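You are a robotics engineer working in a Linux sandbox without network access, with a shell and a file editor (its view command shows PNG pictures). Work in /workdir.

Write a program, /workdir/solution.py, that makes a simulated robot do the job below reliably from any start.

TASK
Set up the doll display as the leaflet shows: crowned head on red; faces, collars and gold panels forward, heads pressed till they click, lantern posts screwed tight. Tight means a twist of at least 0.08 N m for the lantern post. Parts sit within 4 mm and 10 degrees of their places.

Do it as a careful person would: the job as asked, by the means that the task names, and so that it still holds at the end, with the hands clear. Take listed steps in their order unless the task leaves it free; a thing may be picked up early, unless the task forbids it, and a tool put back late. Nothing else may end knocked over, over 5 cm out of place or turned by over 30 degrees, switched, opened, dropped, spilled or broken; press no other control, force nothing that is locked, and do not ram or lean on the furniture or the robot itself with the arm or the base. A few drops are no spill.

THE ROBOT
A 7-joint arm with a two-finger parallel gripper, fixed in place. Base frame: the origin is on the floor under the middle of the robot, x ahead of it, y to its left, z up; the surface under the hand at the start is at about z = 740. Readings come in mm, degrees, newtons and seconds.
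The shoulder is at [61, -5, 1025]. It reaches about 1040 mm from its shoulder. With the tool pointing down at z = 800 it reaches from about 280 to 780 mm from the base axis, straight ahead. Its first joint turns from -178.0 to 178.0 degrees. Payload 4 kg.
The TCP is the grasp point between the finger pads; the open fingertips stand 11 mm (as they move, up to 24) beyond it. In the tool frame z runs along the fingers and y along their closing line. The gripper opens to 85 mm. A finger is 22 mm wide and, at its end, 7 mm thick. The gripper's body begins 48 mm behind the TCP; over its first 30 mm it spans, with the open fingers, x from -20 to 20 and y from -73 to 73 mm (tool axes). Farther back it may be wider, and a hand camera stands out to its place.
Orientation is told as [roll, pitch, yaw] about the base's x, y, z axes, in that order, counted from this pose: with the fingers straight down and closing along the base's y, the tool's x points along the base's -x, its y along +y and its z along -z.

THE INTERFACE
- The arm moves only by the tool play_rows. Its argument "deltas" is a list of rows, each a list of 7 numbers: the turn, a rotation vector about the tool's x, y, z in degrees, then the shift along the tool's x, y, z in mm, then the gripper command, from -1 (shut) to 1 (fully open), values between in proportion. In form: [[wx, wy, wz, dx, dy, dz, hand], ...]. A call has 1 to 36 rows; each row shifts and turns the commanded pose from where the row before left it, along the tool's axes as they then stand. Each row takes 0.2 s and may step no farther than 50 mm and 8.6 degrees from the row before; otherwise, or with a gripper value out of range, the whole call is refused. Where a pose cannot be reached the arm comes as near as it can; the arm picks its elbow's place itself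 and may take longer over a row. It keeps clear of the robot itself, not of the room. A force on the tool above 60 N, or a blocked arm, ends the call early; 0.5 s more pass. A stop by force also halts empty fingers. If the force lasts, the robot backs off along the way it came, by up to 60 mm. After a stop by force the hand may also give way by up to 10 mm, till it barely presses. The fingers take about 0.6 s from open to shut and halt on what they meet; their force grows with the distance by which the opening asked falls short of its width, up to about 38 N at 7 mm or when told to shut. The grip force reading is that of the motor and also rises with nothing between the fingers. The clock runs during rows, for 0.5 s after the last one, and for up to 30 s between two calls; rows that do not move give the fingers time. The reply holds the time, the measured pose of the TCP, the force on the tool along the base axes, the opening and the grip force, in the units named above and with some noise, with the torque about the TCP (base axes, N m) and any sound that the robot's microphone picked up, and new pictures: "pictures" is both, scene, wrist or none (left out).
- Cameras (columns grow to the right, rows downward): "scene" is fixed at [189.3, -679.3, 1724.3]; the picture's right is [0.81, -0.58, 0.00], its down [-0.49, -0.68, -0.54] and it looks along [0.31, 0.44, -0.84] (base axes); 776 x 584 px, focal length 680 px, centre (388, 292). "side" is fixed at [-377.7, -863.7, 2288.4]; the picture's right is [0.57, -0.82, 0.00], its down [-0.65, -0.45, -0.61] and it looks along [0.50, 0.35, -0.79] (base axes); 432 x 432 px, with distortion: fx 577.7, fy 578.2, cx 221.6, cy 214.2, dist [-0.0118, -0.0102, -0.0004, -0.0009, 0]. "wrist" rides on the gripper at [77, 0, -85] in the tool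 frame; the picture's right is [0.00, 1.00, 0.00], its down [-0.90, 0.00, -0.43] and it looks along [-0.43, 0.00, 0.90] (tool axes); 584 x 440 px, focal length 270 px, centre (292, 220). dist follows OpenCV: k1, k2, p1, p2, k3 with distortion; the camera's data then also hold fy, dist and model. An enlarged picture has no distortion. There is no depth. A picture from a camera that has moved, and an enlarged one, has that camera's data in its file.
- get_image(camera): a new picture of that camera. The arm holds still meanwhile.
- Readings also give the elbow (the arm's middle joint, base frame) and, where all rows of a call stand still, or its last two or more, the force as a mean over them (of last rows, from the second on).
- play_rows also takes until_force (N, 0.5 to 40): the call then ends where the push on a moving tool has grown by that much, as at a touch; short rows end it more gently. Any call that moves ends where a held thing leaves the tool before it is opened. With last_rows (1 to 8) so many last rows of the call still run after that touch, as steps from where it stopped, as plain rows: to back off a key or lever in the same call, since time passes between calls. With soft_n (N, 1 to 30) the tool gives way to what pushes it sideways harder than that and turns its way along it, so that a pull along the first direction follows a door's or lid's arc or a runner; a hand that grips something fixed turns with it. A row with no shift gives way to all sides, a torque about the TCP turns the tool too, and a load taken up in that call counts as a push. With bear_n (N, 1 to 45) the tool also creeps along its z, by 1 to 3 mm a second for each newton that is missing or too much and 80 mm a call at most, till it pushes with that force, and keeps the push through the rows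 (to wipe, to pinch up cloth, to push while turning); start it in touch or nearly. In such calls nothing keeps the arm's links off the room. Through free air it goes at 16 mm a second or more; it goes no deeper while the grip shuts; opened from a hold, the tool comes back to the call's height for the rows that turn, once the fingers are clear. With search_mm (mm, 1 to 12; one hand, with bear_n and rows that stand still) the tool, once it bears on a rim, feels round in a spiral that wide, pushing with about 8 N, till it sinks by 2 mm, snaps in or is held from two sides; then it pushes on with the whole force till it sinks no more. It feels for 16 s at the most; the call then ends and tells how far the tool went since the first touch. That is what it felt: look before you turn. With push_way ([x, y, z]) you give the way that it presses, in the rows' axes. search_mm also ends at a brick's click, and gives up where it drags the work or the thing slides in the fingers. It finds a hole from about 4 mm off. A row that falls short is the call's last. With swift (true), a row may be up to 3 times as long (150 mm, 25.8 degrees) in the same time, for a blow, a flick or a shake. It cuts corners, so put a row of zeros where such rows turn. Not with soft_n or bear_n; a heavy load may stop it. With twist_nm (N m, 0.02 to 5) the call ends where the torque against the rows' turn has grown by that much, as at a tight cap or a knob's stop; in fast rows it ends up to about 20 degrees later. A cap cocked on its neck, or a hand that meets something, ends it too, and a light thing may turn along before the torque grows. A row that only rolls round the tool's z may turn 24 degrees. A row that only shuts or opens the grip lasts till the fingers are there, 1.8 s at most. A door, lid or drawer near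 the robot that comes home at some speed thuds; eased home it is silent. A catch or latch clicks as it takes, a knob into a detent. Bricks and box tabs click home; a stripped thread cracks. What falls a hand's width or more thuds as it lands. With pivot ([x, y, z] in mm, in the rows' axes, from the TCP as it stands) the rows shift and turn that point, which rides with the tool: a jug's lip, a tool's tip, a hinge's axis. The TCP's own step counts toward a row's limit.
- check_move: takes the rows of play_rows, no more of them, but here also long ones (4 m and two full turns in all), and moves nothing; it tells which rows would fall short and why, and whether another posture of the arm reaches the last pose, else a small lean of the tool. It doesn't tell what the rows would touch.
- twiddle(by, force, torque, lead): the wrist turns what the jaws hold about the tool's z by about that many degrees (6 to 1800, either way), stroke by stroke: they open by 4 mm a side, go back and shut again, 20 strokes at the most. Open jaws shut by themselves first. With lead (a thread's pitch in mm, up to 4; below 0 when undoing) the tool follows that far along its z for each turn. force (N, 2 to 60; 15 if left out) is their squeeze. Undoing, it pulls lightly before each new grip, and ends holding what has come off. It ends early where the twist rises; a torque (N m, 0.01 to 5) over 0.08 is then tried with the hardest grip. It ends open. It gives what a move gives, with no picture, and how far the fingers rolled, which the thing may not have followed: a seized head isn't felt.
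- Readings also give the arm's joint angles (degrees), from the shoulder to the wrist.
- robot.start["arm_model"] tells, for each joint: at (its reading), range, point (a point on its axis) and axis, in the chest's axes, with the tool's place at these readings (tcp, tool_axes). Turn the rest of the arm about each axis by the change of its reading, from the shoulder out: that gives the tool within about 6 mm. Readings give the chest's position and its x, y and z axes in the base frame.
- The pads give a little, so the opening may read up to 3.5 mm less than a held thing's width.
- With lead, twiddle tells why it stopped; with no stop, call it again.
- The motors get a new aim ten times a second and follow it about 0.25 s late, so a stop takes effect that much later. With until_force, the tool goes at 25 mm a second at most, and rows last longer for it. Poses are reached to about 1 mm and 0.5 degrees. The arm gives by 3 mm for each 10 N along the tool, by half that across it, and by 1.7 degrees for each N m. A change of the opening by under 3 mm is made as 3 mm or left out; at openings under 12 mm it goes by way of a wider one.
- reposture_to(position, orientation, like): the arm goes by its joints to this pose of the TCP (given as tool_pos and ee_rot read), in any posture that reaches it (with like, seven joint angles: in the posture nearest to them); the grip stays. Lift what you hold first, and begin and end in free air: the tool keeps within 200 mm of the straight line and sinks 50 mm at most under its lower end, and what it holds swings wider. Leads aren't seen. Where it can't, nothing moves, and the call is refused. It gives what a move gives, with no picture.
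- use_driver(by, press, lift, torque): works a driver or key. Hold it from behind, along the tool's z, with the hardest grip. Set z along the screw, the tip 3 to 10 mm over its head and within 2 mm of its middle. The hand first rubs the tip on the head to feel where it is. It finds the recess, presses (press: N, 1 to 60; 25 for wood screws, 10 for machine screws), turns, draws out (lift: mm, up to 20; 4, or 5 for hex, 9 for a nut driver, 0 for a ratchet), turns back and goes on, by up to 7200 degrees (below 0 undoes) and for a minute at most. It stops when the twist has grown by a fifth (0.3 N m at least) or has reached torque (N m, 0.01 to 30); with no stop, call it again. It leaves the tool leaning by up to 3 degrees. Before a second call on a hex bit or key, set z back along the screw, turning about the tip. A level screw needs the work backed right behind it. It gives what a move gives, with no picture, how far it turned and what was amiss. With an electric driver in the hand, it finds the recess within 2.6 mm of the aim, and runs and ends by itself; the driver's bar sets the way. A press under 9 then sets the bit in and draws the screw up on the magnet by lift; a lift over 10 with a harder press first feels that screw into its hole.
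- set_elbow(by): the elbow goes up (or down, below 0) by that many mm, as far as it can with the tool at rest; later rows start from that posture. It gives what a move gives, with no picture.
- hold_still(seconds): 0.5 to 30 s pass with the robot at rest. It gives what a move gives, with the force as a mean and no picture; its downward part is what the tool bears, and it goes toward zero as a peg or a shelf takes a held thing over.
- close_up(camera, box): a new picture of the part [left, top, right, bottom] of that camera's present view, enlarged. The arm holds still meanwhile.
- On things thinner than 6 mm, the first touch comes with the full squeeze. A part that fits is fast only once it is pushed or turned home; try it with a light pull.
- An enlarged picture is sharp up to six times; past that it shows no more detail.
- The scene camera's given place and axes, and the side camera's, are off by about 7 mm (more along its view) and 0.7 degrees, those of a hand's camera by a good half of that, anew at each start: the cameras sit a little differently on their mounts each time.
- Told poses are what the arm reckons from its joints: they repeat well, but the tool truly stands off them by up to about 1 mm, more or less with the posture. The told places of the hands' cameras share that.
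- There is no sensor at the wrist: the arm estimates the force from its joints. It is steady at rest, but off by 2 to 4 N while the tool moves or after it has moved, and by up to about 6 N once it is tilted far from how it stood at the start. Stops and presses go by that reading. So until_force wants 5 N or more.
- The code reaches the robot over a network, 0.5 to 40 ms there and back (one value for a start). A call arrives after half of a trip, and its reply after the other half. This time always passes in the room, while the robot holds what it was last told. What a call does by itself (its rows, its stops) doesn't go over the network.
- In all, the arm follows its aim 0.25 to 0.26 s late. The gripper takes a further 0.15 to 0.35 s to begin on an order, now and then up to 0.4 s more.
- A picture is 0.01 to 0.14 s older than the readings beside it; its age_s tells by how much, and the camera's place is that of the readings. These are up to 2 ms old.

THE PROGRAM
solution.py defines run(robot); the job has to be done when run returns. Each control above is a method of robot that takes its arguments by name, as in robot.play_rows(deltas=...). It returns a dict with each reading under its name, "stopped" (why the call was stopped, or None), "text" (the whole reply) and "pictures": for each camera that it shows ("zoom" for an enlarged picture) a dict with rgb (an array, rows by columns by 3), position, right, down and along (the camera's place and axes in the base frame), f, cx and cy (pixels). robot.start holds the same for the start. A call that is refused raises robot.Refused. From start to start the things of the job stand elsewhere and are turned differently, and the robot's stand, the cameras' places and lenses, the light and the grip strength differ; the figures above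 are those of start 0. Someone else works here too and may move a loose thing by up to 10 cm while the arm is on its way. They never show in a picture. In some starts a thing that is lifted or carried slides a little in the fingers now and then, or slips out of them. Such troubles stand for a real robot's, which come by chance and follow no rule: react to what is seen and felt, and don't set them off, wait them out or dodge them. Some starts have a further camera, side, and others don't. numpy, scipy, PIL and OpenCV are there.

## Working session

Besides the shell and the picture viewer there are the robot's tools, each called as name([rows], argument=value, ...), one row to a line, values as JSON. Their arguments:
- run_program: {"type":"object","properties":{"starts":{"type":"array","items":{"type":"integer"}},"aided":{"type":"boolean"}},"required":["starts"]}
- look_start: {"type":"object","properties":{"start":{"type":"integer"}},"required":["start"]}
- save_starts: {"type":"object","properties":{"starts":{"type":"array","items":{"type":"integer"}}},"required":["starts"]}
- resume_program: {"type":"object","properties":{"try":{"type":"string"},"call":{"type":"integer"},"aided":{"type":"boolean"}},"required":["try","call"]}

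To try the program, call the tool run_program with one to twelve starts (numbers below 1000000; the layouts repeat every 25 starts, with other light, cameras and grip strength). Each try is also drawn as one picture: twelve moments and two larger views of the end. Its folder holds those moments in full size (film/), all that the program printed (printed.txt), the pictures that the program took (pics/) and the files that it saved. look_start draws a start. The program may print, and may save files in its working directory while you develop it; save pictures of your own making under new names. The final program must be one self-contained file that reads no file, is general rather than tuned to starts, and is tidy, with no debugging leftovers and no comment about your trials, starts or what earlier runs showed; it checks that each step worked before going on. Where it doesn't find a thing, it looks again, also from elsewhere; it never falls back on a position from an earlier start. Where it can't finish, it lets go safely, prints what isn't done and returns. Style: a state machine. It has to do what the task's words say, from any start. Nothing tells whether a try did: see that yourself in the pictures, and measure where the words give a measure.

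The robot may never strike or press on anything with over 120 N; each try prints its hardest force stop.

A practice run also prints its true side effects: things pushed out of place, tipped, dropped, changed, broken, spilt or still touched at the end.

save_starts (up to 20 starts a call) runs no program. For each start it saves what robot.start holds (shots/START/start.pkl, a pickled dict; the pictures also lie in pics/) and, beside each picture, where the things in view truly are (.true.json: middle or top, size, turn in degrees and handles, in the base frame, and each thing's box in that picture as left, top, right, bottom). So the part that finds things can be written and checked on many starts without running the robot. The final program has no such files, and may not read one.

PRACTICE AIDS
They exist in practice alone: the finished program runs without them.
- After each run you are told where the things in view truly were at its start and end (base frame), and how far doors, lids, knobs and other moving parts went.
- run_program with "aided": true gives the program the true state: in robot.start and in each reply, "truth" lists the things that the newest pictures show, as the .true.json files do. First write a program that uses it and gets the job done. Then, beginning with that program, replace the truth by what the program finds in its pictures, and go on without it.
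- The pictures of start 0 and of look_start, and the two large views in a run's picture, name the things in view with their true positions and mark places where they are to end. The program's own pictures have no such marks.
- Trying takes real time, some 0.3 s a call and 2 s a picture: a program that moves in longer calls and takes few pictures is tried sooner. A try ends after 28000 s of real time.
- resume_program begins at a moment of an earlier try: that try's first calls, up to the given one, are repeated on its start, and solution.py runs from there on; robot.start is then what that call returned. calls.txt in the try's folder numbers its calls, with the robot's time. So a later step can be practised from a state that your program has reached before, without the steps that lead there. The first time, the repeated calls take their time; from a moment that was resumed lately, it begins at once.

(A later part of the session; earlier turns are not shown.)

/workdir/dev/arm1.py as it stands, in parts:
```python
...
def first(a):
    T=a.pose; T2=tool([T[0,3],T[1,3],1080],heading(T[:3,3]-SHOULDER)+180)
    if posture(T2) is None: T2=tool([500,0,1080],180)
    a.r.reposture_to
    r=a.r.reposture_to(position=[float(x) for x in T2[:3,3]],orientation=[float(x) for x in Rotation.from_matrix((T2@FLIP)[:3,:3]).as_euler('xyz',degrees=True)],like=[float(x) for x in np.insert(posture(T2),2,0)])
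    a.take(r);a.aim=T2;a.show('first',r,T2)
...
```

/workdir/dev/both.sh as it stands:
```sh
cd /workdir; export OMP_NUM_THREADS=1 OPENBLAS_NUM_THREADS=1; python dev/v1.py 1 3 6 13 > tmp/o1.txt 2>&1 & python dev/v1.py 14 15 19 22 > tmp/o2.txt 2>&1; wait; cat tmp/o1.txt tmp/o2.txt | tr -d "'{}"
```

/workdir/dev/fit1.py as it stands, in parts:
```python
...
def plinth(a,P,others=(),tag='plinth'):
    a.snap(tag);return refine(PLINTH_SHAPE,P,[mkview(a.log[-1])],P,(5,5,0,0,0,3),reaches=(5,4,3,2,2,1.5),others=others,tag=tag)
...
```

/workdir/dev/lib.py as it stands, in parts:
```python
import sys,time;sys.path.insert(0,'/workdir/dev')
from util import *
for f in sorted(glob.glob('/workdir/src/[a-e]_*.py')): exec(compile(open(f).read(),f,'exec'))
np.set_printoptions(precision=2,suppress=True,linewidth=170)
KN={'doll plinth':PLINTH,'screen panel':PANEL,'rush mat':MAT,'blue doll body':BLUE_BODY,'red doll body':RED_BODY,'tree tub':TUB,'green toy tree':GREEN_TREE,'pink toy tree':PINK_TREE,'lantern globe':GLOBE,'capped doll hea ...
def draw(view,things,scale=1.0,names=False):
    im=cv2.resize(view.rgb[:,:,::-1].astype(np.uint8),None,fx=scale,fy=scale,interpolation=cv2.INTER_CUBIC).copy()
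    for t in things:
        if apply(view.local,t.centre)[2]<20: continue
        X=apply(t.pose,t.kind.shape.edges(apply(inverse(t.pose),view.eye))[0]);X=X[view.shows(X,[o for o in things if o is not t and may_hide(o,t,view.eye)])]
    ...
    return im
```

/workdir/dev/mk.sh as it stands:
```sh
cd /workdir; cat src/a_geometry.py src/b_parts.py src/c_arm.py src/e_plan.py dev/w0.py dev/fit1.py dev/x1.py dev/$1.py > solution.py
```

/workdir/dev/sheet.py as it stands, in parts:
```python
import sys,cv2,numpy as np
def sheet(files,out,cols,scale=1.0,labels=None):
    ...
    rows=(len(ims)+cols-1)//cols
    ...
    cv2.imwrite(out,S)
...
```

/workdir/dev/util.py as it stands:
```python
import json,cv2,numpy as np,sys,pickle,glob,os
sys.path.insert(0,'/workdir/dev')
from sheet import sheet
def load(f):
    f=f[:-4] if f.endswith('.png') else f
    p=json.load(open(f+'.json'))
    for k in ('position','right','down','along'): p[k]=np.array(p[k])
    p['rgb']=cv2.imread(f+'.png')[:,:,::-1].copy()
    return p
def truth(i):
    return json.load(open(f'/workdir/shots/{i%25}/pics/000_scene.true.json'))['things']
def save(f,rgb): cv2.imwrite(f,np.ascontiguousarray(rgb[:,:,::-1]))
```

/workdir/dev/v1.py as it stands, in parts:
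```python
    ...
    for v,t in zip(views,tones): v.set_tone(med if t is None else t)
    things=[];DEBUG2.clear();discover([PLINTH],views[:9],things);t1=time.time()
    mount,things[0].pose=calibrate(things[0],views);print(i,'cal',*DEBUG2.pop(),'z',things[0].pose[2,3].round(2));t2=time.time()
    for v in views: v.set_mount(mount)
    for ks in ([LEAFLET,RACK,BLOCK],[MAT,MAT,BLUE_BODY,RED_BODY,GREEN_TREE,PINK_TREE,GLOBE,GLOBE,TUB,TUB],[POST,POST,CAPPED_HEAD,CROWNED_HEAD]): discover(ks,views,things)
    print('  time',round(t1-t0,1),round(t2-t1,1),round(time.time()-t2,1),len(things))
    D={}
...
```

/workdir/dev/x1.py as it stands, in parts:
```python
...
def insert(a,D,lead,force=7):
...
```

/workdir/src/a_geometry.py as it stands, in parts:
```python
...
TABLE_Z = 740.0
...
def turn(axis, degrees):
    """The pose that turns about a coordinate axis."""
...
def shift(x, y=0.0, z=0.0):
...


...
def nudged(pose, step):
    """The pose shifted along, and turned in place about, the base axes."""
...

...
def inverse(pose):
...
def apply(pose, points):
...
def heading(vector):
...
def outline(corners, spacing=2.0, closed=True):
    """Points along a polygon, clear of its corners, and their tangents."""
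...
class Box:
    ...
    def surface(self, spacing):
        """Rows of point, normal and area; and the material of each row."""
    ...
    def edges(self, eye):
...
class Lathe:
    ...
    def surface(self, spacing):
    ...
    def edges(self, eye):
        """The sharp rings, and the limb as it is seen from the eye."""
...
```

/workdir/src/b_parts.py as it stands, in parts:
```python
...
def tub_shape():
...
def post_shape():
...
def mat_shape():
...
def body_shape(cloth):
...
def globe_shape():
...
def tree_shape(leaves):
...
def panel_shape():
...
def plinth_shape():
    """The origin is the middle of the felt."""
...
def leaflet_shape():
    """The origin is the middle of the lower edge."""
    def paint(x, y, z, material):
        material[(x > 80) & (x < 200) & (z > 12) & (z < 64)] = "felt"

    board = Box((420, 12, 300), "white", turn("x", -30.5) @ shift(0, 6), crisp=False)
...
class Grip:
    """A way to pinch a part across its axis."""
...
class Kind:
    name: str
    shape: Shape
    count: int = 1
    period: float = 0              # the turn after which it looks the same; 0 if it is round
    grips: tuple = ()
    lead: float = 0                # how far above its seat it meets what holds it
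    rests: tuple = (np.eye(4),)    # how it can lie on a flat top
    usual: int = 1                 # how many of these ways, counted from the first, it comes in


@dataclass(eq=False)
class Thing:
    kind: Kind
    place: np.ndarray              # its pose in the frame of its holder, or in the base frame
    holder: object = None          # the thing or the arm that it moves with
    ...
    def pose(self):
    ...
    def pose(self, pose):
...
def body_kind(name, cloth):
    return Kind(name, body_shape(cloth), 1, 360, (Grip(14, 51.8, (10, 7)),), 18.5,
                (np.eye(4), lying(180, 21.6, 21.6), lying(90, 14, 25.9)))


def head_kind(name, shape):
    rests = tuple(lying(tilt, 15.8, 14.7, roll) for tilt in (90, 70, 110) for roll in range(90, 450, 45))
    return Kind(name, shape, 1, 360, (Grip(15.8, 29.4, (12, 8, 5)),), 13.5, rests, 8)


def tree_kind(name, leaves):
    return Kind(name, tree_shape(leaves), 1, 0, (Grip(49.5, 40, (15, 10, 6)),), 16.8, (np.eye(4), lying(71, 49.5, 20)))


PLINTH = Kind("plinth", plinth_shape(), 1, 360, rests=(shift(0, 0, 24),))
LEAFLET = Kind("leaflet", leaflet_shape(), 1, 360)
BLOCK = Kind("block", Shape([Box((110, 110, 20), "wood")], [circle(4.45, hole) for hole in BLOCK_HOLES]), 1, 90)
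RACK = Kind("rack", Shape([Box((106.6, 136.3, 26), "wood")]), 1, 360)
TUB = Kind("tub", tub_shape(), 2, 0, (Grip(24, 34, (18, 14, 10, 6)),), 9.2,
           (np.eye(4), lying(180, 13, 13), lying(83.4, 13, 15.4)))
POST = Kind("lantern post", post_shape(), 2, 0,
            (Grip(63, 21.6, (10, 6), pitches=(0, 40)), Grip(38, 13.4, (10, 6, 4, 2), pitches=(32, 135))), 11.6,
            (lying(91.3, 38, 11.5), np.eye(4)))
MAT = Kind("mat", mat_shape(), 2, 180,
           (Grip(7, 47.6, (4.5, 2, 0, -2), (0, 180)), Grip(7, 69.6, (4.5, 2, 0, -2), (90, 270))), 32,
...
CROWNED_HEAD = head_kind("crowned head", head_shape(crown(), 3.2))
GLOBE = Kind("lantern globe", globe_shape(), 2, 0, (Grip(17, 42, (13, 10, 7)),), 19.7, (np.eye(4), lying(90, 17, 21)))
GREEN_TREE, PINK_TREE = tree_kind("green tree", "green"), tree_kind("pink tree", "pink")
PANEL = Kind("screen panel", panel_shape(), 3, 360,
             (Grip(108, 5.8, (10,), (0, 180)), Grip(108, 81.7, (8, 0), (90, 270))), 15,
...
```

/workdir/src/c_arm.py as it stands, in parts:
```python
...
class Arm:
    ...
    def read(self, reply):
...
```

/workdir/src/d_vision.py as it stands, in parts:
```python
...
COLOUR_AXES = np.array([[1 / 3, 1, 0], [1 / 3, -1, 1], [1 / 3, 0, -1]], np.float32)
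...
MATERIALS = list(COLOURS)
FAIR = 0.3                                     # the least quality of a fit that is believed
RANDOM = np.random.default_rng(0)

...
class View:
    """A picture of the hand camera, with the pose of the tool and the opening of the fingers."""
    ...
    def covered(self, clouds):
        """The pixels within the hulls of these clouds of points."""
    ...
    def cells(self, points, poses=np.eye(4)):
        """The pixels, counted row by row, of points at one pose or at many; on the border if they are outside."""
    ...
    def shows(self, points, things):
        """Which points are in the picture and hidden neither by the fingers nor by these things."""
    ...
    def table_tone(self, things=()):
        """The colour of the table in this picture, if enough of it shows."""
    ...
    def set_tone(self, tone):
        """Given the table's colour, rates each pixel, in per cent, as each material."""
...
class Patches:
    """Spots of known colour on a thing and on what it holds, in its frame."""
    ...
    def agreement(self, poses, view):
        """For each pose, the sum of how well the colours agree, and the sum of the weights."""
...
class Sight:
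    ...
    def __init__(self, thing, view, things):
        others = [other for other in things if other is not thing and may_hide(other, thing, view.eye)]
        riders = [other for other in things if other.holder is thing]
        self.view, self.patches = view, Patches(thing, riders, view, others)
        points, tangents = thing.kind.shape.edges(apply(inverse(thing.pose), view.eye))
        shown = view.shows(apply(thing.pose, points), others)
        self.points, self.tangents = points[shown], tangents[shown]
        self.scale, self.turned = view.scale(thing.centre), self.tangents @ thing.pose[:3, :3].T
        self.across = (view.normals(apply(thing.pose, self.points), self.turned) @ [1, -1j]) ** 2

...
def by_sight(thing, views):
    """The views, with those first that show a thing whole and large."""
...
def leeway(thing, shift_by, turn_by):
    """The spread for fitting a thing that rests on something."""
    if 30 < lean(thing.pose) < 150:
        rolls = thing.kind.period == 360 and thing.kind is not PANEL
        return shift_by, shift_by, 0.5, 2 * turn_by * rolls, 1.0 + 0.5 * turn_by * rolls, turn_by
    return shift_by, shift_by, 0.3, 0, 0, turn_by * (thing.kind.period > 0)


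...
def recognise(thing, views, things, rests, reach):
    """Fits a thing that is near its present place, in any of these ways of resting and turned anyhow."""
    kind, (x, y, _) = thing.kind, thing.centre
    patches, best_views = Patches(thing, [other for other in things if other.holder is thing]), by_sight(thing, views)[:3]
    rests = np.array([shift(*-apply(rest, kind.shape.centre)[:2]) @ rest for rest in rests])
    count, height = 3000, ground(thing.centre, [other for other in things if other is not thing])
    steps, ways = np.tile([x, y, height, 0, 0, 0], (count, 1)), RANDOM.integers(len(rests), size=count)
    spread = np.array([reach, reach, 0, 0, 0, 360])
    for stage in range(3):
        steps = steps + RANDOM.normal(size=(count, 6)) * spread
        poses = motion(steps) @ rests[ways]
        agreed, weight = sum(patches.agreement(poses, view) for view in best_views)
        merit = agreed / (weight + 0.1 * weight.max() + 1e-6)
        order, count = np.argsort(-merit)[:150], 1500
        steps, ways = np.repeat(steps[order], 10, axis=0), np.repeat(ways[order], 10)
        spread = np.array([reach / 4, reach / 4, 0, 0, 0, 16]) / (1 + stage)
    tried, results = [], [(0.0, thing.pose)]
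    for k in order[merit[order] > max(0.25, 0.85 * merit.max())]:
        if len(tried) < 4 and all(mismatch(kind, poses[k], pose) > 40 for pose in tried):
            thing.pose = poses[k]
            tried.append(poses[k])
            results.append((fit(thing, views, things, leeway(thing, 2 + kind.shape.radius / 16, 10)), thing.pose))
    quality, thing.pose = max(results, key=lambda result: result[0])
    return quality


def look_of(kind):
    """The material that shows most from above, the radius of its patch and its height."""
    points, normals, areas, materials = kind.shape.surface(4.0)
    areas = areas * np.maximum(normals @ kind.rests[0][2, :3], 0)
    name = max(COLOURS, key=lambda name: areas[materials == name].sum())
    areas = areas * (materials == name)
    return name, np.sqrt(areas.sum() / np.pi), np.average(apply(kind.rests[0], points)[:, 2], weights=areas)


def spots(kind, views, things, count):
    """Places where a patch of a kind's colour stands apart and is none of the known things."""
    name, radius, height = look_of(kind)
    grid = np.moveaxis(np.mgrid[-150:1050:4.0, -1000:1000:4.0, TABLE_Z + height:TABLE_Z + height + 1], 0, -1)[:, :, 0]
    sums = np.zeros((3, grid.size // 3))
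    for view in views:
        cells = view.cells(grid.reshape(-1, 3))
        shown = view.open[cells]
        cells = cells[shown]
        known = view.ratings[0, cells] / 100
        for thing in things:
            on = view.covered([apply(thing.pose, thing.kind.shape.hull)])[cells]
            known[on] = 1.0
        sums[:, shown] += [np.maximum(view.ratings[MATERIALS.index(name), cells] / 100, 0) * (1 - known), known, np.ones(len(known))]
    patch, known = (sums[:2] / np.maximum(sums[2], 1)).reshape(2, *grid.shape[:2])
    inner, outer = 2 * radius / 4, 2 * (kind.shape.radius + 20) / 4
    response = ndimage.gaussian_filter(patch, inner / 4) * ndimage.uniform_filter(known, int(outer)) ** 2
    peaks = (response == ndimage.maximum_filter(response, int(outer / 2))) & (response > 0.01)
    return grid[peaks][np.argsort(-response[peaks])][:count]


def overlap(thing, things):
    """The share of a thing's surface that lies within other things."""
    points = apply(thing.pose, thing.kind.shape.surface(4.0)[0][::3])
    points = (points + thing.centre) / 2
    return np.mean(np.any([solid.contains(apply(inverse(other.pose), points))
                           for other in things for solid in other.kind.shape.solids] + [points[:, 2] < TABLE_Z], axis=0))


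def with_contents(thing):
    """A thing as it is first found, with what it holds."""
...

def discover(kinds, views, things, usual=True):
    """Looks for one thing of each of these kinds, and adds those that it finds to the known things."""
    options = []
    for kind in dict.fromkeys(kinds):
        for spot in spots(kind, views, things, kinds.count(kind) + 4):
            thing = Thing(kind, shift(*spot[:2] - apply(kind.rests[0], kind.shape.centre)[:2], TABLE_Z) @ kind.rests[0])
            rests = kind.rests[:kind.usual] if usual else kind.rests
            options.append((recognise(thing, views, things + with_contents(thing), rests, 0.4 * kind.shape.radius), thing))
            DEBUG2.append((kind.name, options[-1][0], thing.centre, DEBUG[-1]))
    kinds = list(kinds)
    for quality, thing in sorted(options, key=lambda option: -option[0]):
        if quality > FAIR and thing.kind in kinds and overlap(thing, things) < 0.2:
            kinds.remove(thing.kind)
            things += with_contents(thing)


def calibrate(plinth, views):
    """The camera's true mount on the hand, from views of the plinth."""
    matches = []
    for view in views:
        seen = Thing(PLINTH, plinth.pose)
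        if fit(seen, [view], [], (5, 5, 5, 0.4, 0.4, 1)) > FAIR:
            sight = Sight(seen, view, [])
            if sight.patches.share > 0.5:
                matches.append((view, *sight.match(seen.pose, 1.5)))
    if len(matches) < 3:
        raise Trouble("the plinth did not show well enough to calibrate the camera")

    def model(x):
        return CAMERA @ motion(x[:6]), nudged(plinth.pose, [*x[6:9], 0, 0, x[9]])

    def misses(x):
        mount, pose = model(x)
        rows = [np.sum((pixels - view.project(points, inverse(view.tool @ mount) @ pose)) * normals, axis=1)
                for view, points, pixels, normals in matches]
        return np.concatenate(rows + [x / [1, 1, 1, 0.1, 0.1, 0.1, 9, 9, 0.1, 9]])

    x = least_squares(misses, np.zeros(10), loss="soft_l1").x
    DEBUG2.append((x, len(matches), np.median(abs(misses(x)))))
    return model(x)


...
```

```bash
cd /workdir && python - <<'E'
import sys;sys.path.insert(0,'dev')
from util import *
print([ (i,[ (t['centre'][2],t['foot_top_z']) for t in truth(i) if t['name']=='doll plinth'][0]) for i in range(25)])
print(os.listdir('shots'))
E
```

```text
[(0, (768.0, [740.0, 796.0])), (1, (768.0, [740.0, 796.0])), (2, (768.0, [740.0, 796.0])), (3, (768.0, [740.0, 796.0])), (4, (768.0, [740.0, 796.0])), (5, (768.0, [740.0, 796.0])), (6, (768.0, [740.0, 796.0])), (7, (768.0, [740.0, 796.0])), (8, (768.0, [740.0, 796.0])), (9, (768.0, [740.0, 796.0])), (10, (768.0, [740.0, 796.0])), (11, (768.0, [740.0, 796.0])), (12, (768.0, [740.0, 796.0])), (13, (768.0, [740.0, 796.0])), (14, (768.0, [740.0, 796.0])), (15, (768.0, [740.0, 796.0])), (16, (768.0, [740.0, 796.0])), (17, (768.0, [740.0, 796.0])), (18, (768.0, [740.0, 796.0])), (19, (768.0, [740.0, 796.0])), (20, (768.0, [740.0, 796.0])), (21, (768.0, [740.0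, 796.0])), (22, (768.0, [740.0, 796.0])), (23, (768.0, [740.0, 796.0])), (24, (768.0, [740.0, 796.0]))]
['3', '23', '8', '5', '17', '21', '9', '2', '11', '13', '6', '14', '19', '24', '7', '0', '22', '20', '10', '18', '15', '12', '16', '4', '1']
```

View /workdir/tmp/s13.png

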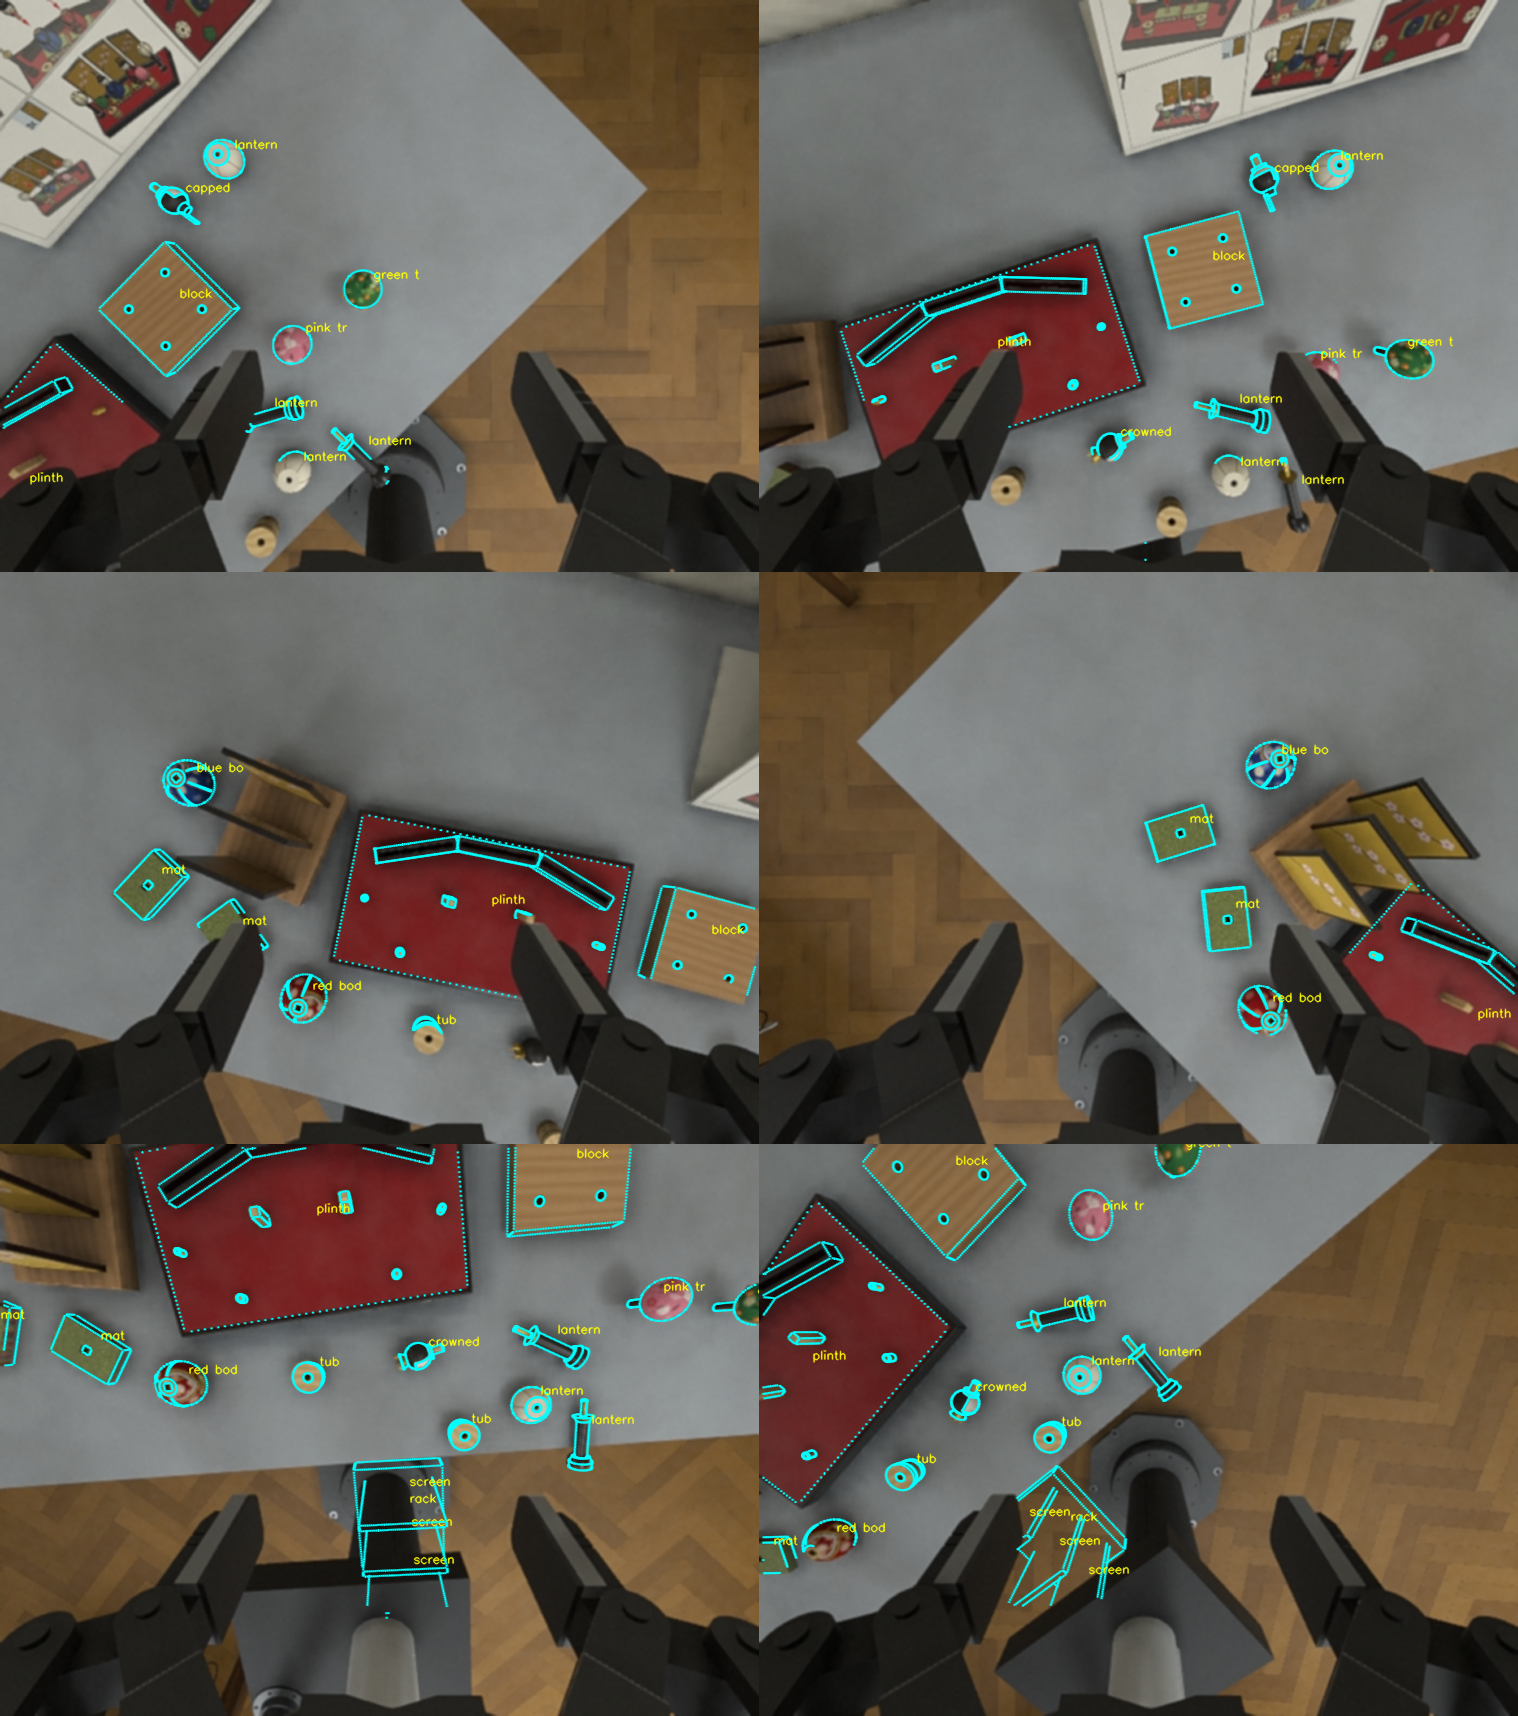

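```bash
cd /workdir && cat > dev/setup.py <<'E'
exec(open('/workdir/dev/lib.py').read())
KIND={k.name:k for k in list(globals().values()) if isinstance(k,Kind)}
def setup(i):
    L=pickle.load(open(f'/workdir/runs/018_start{i}/log.pkl','rb'));W,mount=pickle.load(open(f'/workdir/tmp/w{i}.pkl','rb'))
    views=[View(l['pic'],l['pose'],l['gap'],mount) for l in L]
    tones=[v.table_tone() for v in views];med=np.median([t for t in tones if t is not None],0)
    for v,t in zip(views,tones): v.set_tone(med if t is None else t)
    return views,[Thing(KIND[n],p) for n,p in W]
E
cat > dev/v2.py <<'E'
exec(open('/workdir/dev/setup.py').read())
ims=[]
for i in (1,3,6,14,15,19,22):
    views,things=setup(i);t=[t for t in things if t.kind is LEAFLET][0]
    v=by_sight(t,views)[0]
    g=np.mgrid[300:0:-1.,-210:210:1.].reshape(2,-1);X=apply(t.pose@turn('x',59.5),np.c_[g[1],g[0],0*g[0]]);c=v.cells(X)
    ims.append(v.rgb.reshape(-1,3)[c].reshape(300,420,3)[:,:,::-1].astype(np.uint8))
    C=v.colours.reshape(-1,3)[c[v.open[c]]];C=C[C[:,0]>np.percentile(C[:,0],50)];print(i,np.percentile(C,[10,50,90],axis=0).T.round(2).tolist(),t.pose[:3,3].round(),heading(t.pose[:3,0]).round())
views,_=setup(13);print(views[0].colours[20:100,20:100].reshape(-1,3)[::500],views[1].colours[100:115,290:310].mean((0,1)))
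sheet(ims,'/workdir/tmp/a.png',3)
E
OMP_NUM_THREADS=1 python dev/v2.py | cut -c1-200
```

```text
1 [[0.29, 0.35, 0.4], [0.0, 0.03, 0.03], [0.03, 0.04, 0.05]] [ 765. -256.  740.] -91.0
3 [[0.27, 0.34, 0.4], [0.03, 0.04, 0.04], [0.04, 0.05, 0.06]] [769. 321. 740.] -43.0
6 [[0.33, 0.41, 0.43], [0.02, 0.03, 0.03], [0.04, 0.05, 0.05]] [ 782. -341.  740.] -73.0
14 [[0.32, 0.43, 0.46], [0.03, 0.03, 0.04], [0.03, 0.04, 0.05]] [ 837. -314.  740.] -89.0
15 [[0.39, 0.45, 0.49], [0.02, 0.03, 0.04], [0.03, 0.04, 0.05]] [ 741. -416.  740.] -86.0
19 [[0.35, 0.39, 0.4], [0.03, 0.04, 0.04], [0.05, 0.05, 0.06]] [ 723. -591.  740.] -89.0
22 [[0.29, 0.36, 0.4], [0.03, 0.03, 0.04], [0.05, 0.05, 0.05]] [826. 316. 740.] -44.0
[[ 0.34  0.07  0.05]
 [-0.17 -0.06 -0.14]
 [ 0.21  0.04  0.06]
 [-0.44  0.21  0.41]
 [-0.36  0.24  0.05]
 [ 0.06  0.08  0.12]
 [-0.32  0.22  0.47]
 [ 0.03  0.06  0.1 ]
 [ 0.27  0.04  0.06]
 [ 0.33  0.03  0.06]
 [ 0.31  0.03  0.06]
 [-1.02  0.44  0.03]
 [ 0.08 -0.01  0.02]] [0.36 0.03 0.05]
```

View /workdir/tmp/a.png

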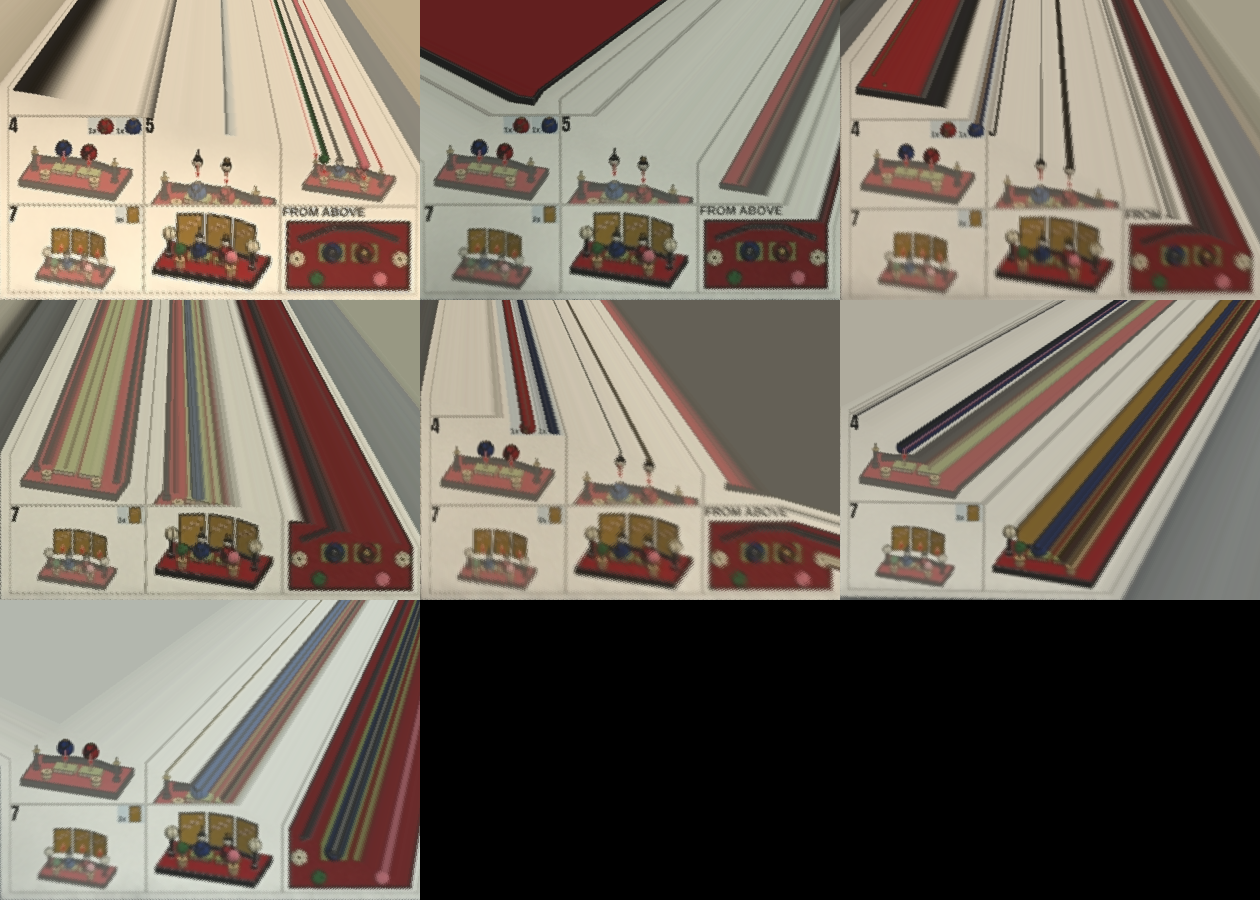

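```bash
cd /workdir && python - <<'E'
s=open('src/b_parts.py').read()
s=s.replace('''    shape: Shape
    count: int = 1
''','''    shape: Shape
    colour: str                    # the material by which it is spotted
''')
s=s.replace('''    usual: int = 1                 # how many of these ways, counted from the first, it comes in
''','''    usual: int = 1                 # how many of these ways, counted from the first, it comes in

    def __post_init__(self):
        points, _, areas, materials = self.shape.surface(4.0)
        self.patch = np.average(points, axis=0, weights=areas * (materials == self.colour))
        self.patch_radius = np.sqrt(areas[materials == self.colour].sum()) / 3
''')
for a,b in (('body_shape(cloth), 1,','body_shape(cloth), cloth,'),('shape, 1, 360, (Grip(15.8','shape, "black", 360, (Grip(15.8'),('tree_shape(leaves), 1,','tree_shape(leaves), leaves,'),
 ('plinth_shape(), 1,','plinth_shape(), "felt",'),('leaflet_shape(), 1,','leaflet_shape(), "felt",'),('BLOCK_HOLES]), 1, 90','BLOCK_HOLES]), "wood", 90'),('"wood")]), 1, 360','"wood")]), "wood", 360'),
 ('tub_shape(), 2,','tub_shape(), "wood",'),('post_shape(), 2,','post_shape(), "black",'),('mat_shape(), 2,','mat_shape(), "rush",'),('globe_shape(), 2,','globe_shape(), "white",'),('panel_shape(), 3,','panel_shape(), "black",')):
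    assert a in s,a; s=s.replace(a,b)
s=s.replace('''        material[(x > 80) & (x < 200) & (z > 12) & (z < 64)] = "felt"
''','''        material[(z > 14) & (z < 75) & (abs(x) < 60) | (z > 14) & (z < 60) & (abs(x + 135) < 40)] = "any"
        material[(x > 78) & (x < 200) & (z > 10) & (z < 66) & (y < z * np.tan(np.radians(30.5)) + 1)] = "felt"
''')
open('src/b_parts.py','w').write(s)
s=open('src/d_vision.py').read()
s=s.replace('''    kind, (x, y, _) = thing.kind, thing.centre
    patches''','''    kind, (x, y, _) = thing.kind, apply(thing.pose, thing.kind.patch)
    patches''')
s=s.replace("shift(*-apply(rest, kind.shape.centre)[:2]) @ rest for","shift(*-apply(rest, kind.patch)[:2]) @ rest for")
a=s.index('def look_of(');b=s.index('def overlap(')
s=s[:a]+'''def floor_plan(height):
    """A grid of points over all that the arm reaches."""
    x, y = np.mgrid[-200:1100:CELL, -1000:1000:CELL]
    return np.stack([x, y, 0 * x + TABLE_Z + height], axis=-1)


def table_outline(views):
    """The corners of the table's top, as far as the views show it."""
    grid, sums = floor_plan(0), 0
    for view in views:
        cells = view.cells(grid.reshape(-1, 3)).reshape(grid.shape[:2])
        sums += view.open[cells] * (view.ratings[0, cells] - 50.0)
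    labels, _ = ndimage.label(ndimage.binary_opening(sums > 25, iterations=4))
    largest = np.bincount(labels[labels > 0], minlength=2).argmax()
    return cv2.convexHull(grid[labels == largest, :2].astype(np.float32))


def inset(table, point):
    """How far a point lies within the table's outline."""
    return cv2.pointPolygonTest(table, (float(point[0]), float(point[1])), True)


def spots(kind, views, things, table):
    """Places where a patch of a kind's colour stands apart and is none of the known things, the best first."""
    grid = floor_plan(apply(kind.rests[0], kind.patch)[2] + 5)
    sums = np.zeros((3, grid.size // 3))
    for view in views:
        cells = view.cells(grid.reshape(-1, 3))
        shown = view.open[cells]
        cells = cells[shown]
        known = np.maximum(view.ratings[0, cells] / 100, view.covered([apply(t.pose, t.kind.shape.hull) for t in things])[cells])
        patch = np.maximum(view.ratings[MATERIALS.index(kind.colour), cells] / 100, 0) * (1 - known)
        sums[:, shown] += [patch, known, np.ones(len(known))]
    patch, known = (sums[:2] / np.maximum(sums[2], 1)).reshape(2, *grid.shape[:2])
    span = int(min(kind.shape.radius + 20, 130) / CELL)
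    response = ndimage.gaussian_filter(patch, kind.patch_radius / CELL / 2) * (0.05 + ndimage.uniform_filter(known, 2 * span) ** 2)
    peaks = (response == ndimage.maximum_filter(response, span)) & (response > 0.01)
    return [spot for spot in grid[peaks][np.argsort(-response[peaks])] if inset(table, spot) > -30]


'''+s[b:]
s=s.replace("def discover(kinds, views, things, usual=True):","def discover(kinds, views, things, table, usual=True):")
s=s.replace("spots(kind, views, things, kinds.count(kind) + 4):","spots(kind, views, things, table)[:kinds.count(kind) + 4]:")
s=s.replace("apply(kind.rests[0], kind.shape.centre)[:2], TABLE_Z)","apply(kind.rests[0], kind.patch)[:2], TABLE_Z)")
s=s.replace("rests, 0.4 * kind.shape.radius), thing))","rests, 5 + kind.patch_radius / 3), thing))")
s=s.replace("RANDOM = np","CELL = 4.0\nRANDOM = np")
s=s.replace('''        points, tangents = thing.kind.shape.edges(apply(inverse(thing.pose), view.eye))
        shown = view.shows(apply(thing.pose, points), others)
        self.points, self.tangents = points[shown], tangents[shown]
''','''        lines = []
        for member in [thing] + riders * (thing.kind is RACK):
            points, tangents = member.kind.shape.edges(apply(inverse(member.pose), view.eye))
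            shown = view.shows(apply(member.pose, points), [other for other in [thing] + others if other is not member])
            place = inverse(thing.pose) @ member.pose
            lines.append((apply(place, points[shown]), tangents[shown] @ place[:3, :3].T))
        self.points, self.tangents = (np.vstack(column) for column in zip(*lines))
''')
s=s.replace("nudged(plinth.pose, [*x[6:9], 0, 0, x[9]])","nudged(plinth.pose, [*x[6:8], 0, 0, 0, x[8]])").replace("[x / [1, 1, 1, 0.1, 0.1, 0.1, 9, 9, 0.1, 9]]","[x / [1, 1, 1, 0.1, 0.1, 0.1, 9, 9, 9]]").replace("np.zeros(10)","np.zeros(9)")
s=s.replace("return shift_by, shift_by, 0.3, 0, 0,","return shift_by, shift_by, 0, 0, 0,")
open('src/d_vision.py','w').write(s)
s=open('dev/v1.py').read()
s=s.replace("discover([PLINTH],views[:9],things)","table=table_outline(views);discover([PLINTH],views[:9],things,table)").replace("discover(ks,views,things)","discover(ks,views,things,table)")
s=s.replace("len(things))","len(things),cv2.minAreaRect(table)[1],cv2.contourArea(table))")
open('dev/v1.py','w').write(s)
E
bash dev/both.sh
```

```text
1 cal [ 5.12 -1.82 -2.46 -0.12 -0.53 -0.27  1.89 -0.11  0.13] 9 0.2556750923352101 z 764.0
  time 1.5 1.0 15.5 21 (699.9998779296875, 1495.999755859375) 940912.0
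   plinth: 75 0 75 0, leaflet: 56 25 0 0, rack: 26 14 71 28 5, block: 85 33 38 0 21, mat: 77 76 0 0 0 0, blue body: 56 0 0 0 0, red body: 62 0 0 30 0, green tree: 74 0 0 0 0, pink tree: 76 0, lantern gl: 69 64 23 15 45 19, tub: 81 77 40 14 16 28, lantern po: 56 59 16 19 28 9, capped hea: 28 59 0 48 27, crowned he: 27 22 47 63 24
   
3 cal [ 0.29 -0.78 -8.78  0.23 -0.19 -0.09  2.44  4.79  0.23] 7 0.28069437810856385 z 764.0
  time 1.3 0.9 13.5 21 (690.1361694335938, 1476.43896484375) 907752.0
   plinth: 62 62 0, leaflet: 63 0 0, rack: 22 22 67 19 0, block: 84 35 39 0 36, mat: 70 78 0 0, blue body: 57 0 0 0 0, red body: 61 28 23 0 0, green tree: 72 27 20 0 0, pink tree: 73 0 0 0, lantern gl: 72 76 25 12 3 0, tub: 79 75 28 33 8 41, lantern po: 44 31 56 18 17 0, capped hea: 65 0 47 7 7, crowned he: 57 56 17 18 0
   body 1.5,-0.3,3 | post 1.2,3.4,4
6 cal [-1.64  4.22 -9.73 -0.14  0.26  0.2  -1.8  -1.08  0.09] 7 0.2721968096615409 z 764.0
  time 1.3 0.8 14.4 21 (1487.999755859375, 695.9998779296875) 915960.0
   plinth: 61 61 0 0, leaflet: 62 27 0 0 0, rack: 26 72 14 10 12, block: 84 36 21 13 32, mat: 77 70 0 0 0, blue body: 55 0 0 0 0, red body: 61 7 0 0 11, green tree: 70 32 21 0 0, pink tree: 74 0 0, lantern gl: 72 72 25 17 19 14, tub: 82 80 49 28 5 8, lantern po: 15 7 48 48 0 16, capped hea: 56 39 0 25 0, crowned he: 47 55 20 0 0
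   body -1.3,-2.2,-3 | body -1.5,0.3,4
13 cal [-0.89  0.16  1.11  0.22 -0.57 -0.27  1.12  4.91  0.03] 8 0.4311169484194631 z 764.0
  time 1.4 1.2 14.4 16 (1502.8349609375, 714.2055053710938) 927552.0
   plinth: 76 76 0 0, leaflet: 66 0 0, rack: 25 26 14 12 9, block: 82 0 30 7 14, mat: 71 76 0 0, blue body: 51 0 0 0 0, red body: 55 0 0 0 0, green tree: 72 19 23 0 0, pink tree: 73 0 0, lantern gl: 76 71 20 0 14 4, tub: 81 75 30 38 37 0, lantern po: 20 15 53 9 11 0, capped hea: 48 56 31 24 19, crowned he: 61 47 26 22 4
   screen panel MISSING | screen panel MISSING | screen panel MISSING
14 cal [-1.08  3.89 -6.52  0.46  0.27 -0.19  0.47  1.59  0.46] 6 0.3590859701879526 z 764.0
  time 1.5 0.9 16.0 21 (711.4363403320312, 1492.78759765625) 909176.0
   plinth: 62 61 0 0 0, leaflet: 62 28 0 0, rack: 41 70 15 13 9, block: 85 37 20 32 12, mat: 78 70 0 0 0, blue body: 52 0 0 0 0, red body: 61 0 0 0 0, green tree: 73 31 31 0 0, pink tree: 74 0 0, lantern gl: 74 74 21 6 9 2, tub: 78 79 40 11 9 0, lantern po: 21 53 3 53 20 0, capped hea: 63 48 34 26 3, crowned he: 56 65 13 31 0
   
15 cal [-4.88 -0.76  6.32 -0.17 -0.02 -0.04 -0.85  4.03  0.3 ] 5 0.2903454320841513 z 764.0
  time 1.3 0.8 14.8 21 (1508.0, 720.0) 932776.0
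   plinth: 68 67 0 0, leaflet: 65 0 0, rack: 28 10 67 13 8, block: 78 33 0 34 25, mat: 76 76 0 0 0, blue body: 51 0 0 0 0, red body: 59 24 0 0 0, green tree: 71 19 0 0 0, pink tree: 74 0 0, lantern gl: 74 70 21 4 19 6, tub: 78 79 0 30 17 25, lantern po: 53 57 15 17 16 18, capped hea: 37 30 45 50 23, crowned he: 27 28 57 39 30
   
19 cal [ 1.17 -3.27  2.48 -0.49 -0.05 -0.04 -1.2  -0.66 -0.02] 8 0.28073713363853636 z 764.0
  time 1.6 0.8 13.1 19 (724.0, 1452.0) 856784.0
   plinth: 75 75 0 0, leaflet: 0 0 0, rack: 33 17 70 14 23, block: 84 38 0 34 34, mat: 75 75 0 0 0, blue body: 47 0 0 0 0, red body: 0 62 0 0 14, green tree: 70 12 22 0 0, pink tree: 72 0 0 0 0, lantern gl: 70 71 6 9 6 23, tub: 78 75 35 33 13 32, lantern po: 59 28 0 0 26 11, capped hea: 44 55 15 53 0, crowned he: 44 59 39 23 19
   body 0.6,-0.6,-3 | post 147.8,-174.3,-144
22 cal [ 4.6  -2.44  4.    0.31 -0.2  -0.35  2.81  0.42  0.  ] 7 0.3177545214225579 z 764.0
  time 1.7 1.0 15.4 21 (712.7636108398438, 1493.4093017578125) 893104.0
   plinth: 65 66 0, leaflet: 63 0 0, rack: 27 70 20 26 27, block: 83 36 35 42 0, mat: 80 77 0 0, blue body: 56 0 0 0 0, red body: 57 0 27 28 0, green tree: 70 26 34 0 0, pink tree: 73 0 0, lantern gl: 72 73 22 15 0 0, tub: 78 75 46 12 35 25, lantern po: 67 34 55 19 0 17, capped hea: 56 38 42 21 27, crowned he: 45 36 57 8 0
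   
```

```bash
cd /workdir && cat > dev/v2.py <<'E'
exec(open('/workdir/dev/setup.py').read())
views,things=setup(13);things=things[:1];table=table_outline(views)
x=[t for t in truth(13) if t['name']=='screen panel'];print(x[1])
print([s.round() for s in spots(RACK,views,things,table)])
for dy in (0,180):
    t=Thing(RACK,shift(*x[1]['centre'][:2],740)@turn('z',x[1]['yaw']+dy));T=things+with_contents(t)
    P=Patches(t,T[2:]);print([P.agreement(t.pose[None],v)[:,0].round() for v in by_sight(t,views)[:3]])
    print(fit(t,views,T,leeway(t,3,3)),DEBUG[-1])
for r in range(5):
  t=Thing(RACK,shift(*x[1]['centre'][:2],740));T=things+with_contents(t);print(recognise(t,views,T,RACK.rests,25),t.pose[:3,3],heading(t.pose[:3,0]))
print(RACK.patch_radius,POST.patch_radius,LEAFLET.patch_radius,PLINTH.patch_radius)
E
OMP_NUM_THREADS=1 python dev/v2.py | cut -c1-300
```

```text
{'name': 'screen panel', 'centre': [643.0, 278.0, 806.0], 'size': [82.0, 6.0, 125.0], 'yaw': -98.0, 'tilt': 0, 'foot_top_z': [744.0, 869.0], 'box': [303, 113, 320, 182]}
[array([ 644., -220.,  758.]), array([ 356., -124.,  758.]), array([ 320., -308.,  758.]), array([328., 268., 758.]), array([ 336., -408.,  758.]), array([464.,  56., 758.]), array([336., 112., 758.]), array([ 336., -504.,  758.]), array([636., 248., 758.]), array([336.,   4., 758.]), array([336., 4
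[array([ 782., 1354.], dtype=float32), array([1042., 1576.], dtype=float32), array([ 689., 1384.], dtype=float32)]
0.6563298101088793 [0.66 0.65]
[array([ 786., 1559.], dtype=float32), array([1165., 1750.], dtype=float32), array([ 648., 1656.], dtype=float32)]
0.6549189902023009 [0.65 0.66]
0.6565552188279454 [641.88 278.98 740.  ] -98.14014748184594
0.6552387037580865 [641.86 278.9  740.  ] -98.18793246535255
0.6551449341491407 [641.86 278.88 740.  ] -98.17699623624921
0.6590365179711279 [641.87 279.03 740.  ] -98.16232285514349
0.6568076781256005 [641.87 278.95 740.  ] -98.1614314040119
68.06039801365974 19.77460500922815 29.21186973360886 71.42984125855399
```

```bash
cd /workdir && python - <<'E'
s=open('src/d_vision.py').read()
s=s.replace('''    span = int(min(''','''    patch *= cv2.fillConvexPoly(np.zeros(patch.shape), ((table[:, 0] - grid[0, 0, :2]) / CELL)[:, ::-1].astype(np.int32), 1)
    span = int(min(''')
s=s.replace("    return [spot for spot in grid[peaks][np.argsort(-response[peaks])] if inset(table, spot) > -30]","    return grid[peaks][np.argsort(-response[peaks])]")
open('src/d_vision.py','w').write(s)
E
bash dev/both.sh | grep -v "^   plinth" ; cat > dev/v2.py <<'E'
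exec(open('/workdir/dev/setup.py').read())
for i in (1,3,15):
    views,things=setup(i)
    for v in views: print(i,np.log(v.tone)@COLOUR_AXES, end=' ')
    print()
    for v in views:
        P=Patches(things[0],(),v,things[1:]);m=P.materials==MATERIALS.index('felt')
        if m.sum()>20: print(np.median(v.colours.reshape(-1,3)[v.cells(P.points[m],things[0].pose)],0),end=' ')
    print()
print([[t['yaw'] for t in truth(i) if t['name']=='screen panel'] for i in range(25)])
E
OMP_NUM_THREADS=1 python dev/v2.py
```

```text
1 cal [ 5.12 -1.82 -2.46 -0.12 -0.53 -0.27  1.89 -0.11  0.13] 9 0.2556750923352101 z 764.0
  time 1.5 1.0 14.9 21 (699.9998779296875, 1495.999755859375) 940912.0
   
3 cal [ 0.29 -0.8  -8.78  0.23 -0.19 -0.09  2.74  4.71  0.6 ] 7 0.28222194802161743 z 764.0
  time 1.8 1.1 15.8 21 (690.1361694335938, 1476.43896484375) 907752.0
   body 1.4,-0.3,3
6 cal [-1.66  4.24 -9.73 -0.14  0.26  0.21 -1.33 -0.82  0.04] 7 0.2701048781639681 z 764.0
  time 1.4 1.0 13.0 21 (1487.999755859375, 695.9998779296875) 915960.0
   body -1.3,-2.3,-4
13 cal [-0.89  0.16  1.11  0.22 -0.57 -0.27  1.18  4.89  0.04] 8 0.4286320302095278 z 764.0
  time 1.6 0.9 15.9 20 (1502.8349609375, 714.2055053710938) 927552.0
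   
14 cal [-1.08  3.89 -6.52  0.46  0.27 -0.19  0.47  1.59  0.46] 6 0.3590859701879526 z 764.0
  time 1.5 0.9 15.8 21 (711.4363403320312, 1492.78759765625) 909176.0
   
15 cal [-4.87 -0.77  6.32 -0.18 -0.02 -0.04 -0.95  4.    0.24] 5 0.2903670707701004 z 764.0
  time 2.2 1.0 13.9 21 (1508.0, 720.0) 932776.0
   
19 cal [ 1.18 -3.27  2.48 -0.49 -0.05 -0.04 -1.16 -0.66 -0.02] 8 0.2805889144099818 z 764.0
  time 1.9 0.9 11.7 20 (724.0, 1452.0) 856784.0
   post 0.4,-0.4,-83
22 cal [ 4.62 -2.43  4.02  0.31 -0.2  -0.36  2.93  0.42  0.06] 7 0.31932539057944564 z 764.0
  time 1.4 0.8 16.6 21 (712.7636108398438, 1493.4093017578125) 893104.0
   
1 [5.09 0.04 0.09] 1 [5.03 0.04 0.09] 1 [4.96 0.04 0.09] 1 [5.   0.04 0.09] 1 [5.11 0.04 0.09] 1 [5.04 0.04 0.09] 1 [5.04 0.04 0.09] 1 [4.99 0.04 0.09] 1 [5.06 0.04 0.09] 1 [5.08 0.04 0.09] 1 [5.02 0.04 0.09] 1 [4.96 0.04 0.09] 
[-0.69  0.85  0.01] [-0.7   0.99  0.01] [-0.73  0.89  0.01] [-0.53  0.77  0.01] [-0.72  0.96  0.01] [-0.77  0.97  0.02] [-0.57  0.76  0.02] [-0.7   0.97  0.01] [-0.69  0.98  0.01] [-0.69  0.99  0.01] 
3 [ 5.05 -0.06  0.02] 3 [ 4.87 -0.06  0.03] 3 [ 4.8  -0.06  0.03] 3 [ 4.85 -0.06  0.04] 3 [ 4.78 -0.06  0.03] 3 [ 4.87 -0.06  0.03] 3 [ 4.9  -0.06  0.02] 3 [ 4.83 -0.06  0.03] 3 [ 4.95 -0.06  0.02] 3 [ 4.76 -0.06  0.03] 3 [ 4.82 -0.06  0.03] 3 [ 4.71 -0.06  0.03] 
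[-0.85  0.92  0.01] [-0.74  1.   -0.  ] [-0.77  0.95  0.  ] [-0.77  0.98  0.  ] [-0.8   0.98  0.01] [-0.6   0.8   0.02] [-0.75  1.02  0.  ] [-0.74  1.01 -0.  ] [-0.71  1.03  0.  ] 
15 [4.84 0.01 0.06] 15 [4.78 0.02 0.07] 15 [4.74 0.01 0.07] 15 [4.74 0.01 0.06] 15 [4.79 0.01 0.06] 15 [4.81 0.01 0.05] 15 [4.83 0.01 0.06] 15 [4.74 0.01 0.06] 15 [4.7  0.01 0.06] 15 [4.63 0.02 0.06] 15 [4.7  0.01 0.07] 15 [4.68 0.02 0.06] 
[-0.82  0.78  0.03] [-0.76  0.98  0.01] [-0.76  0.99  0.01] [-0.69  0.87  0.01] [-0.82  1.03  0.01] [-0.73  0.87  0.02] [-0.75  1.05  0.01] [-0.72  1.02  0.  ] [-0.72  1.03  0.01] 
[[-91.0, -91.0, -91.0], [-106.0, -106.0, -106.0], [-109.0, -109.0, -109.0], [-23.0, -23.0, -23.0], [-83.0, -83.0, -83.0], [-84.0, -84.0, -84.0], [-87.0, -87.0, -87.0], [-96.0, -96.0, -96.0], [-35.0, -35.0, -35.0], [-96.0, -96.0, -96.0], [-92.0, -92.0, -92.0], [-111.0, -111.0, -111.0], [-81.0, -81.0, -81.0], [-98.0, -98.0, -98.0], [-78.0, -78.0, -78.0], [-72.0, -72.0, -72.0], [-106.0, -106.0, -106.0], [-97.0, -97.0, -97.0], [-81.0, -81.0, -81.0], [-91.0, -91.0, -91.0], [-46.0, -46.0, -46.0], [-76.0, -76.0, -76.0], [-56.0, -56.0, -56.0], [-77.0, -77.0, -77.0], [-92.0, -92.0, -92.0]]
```

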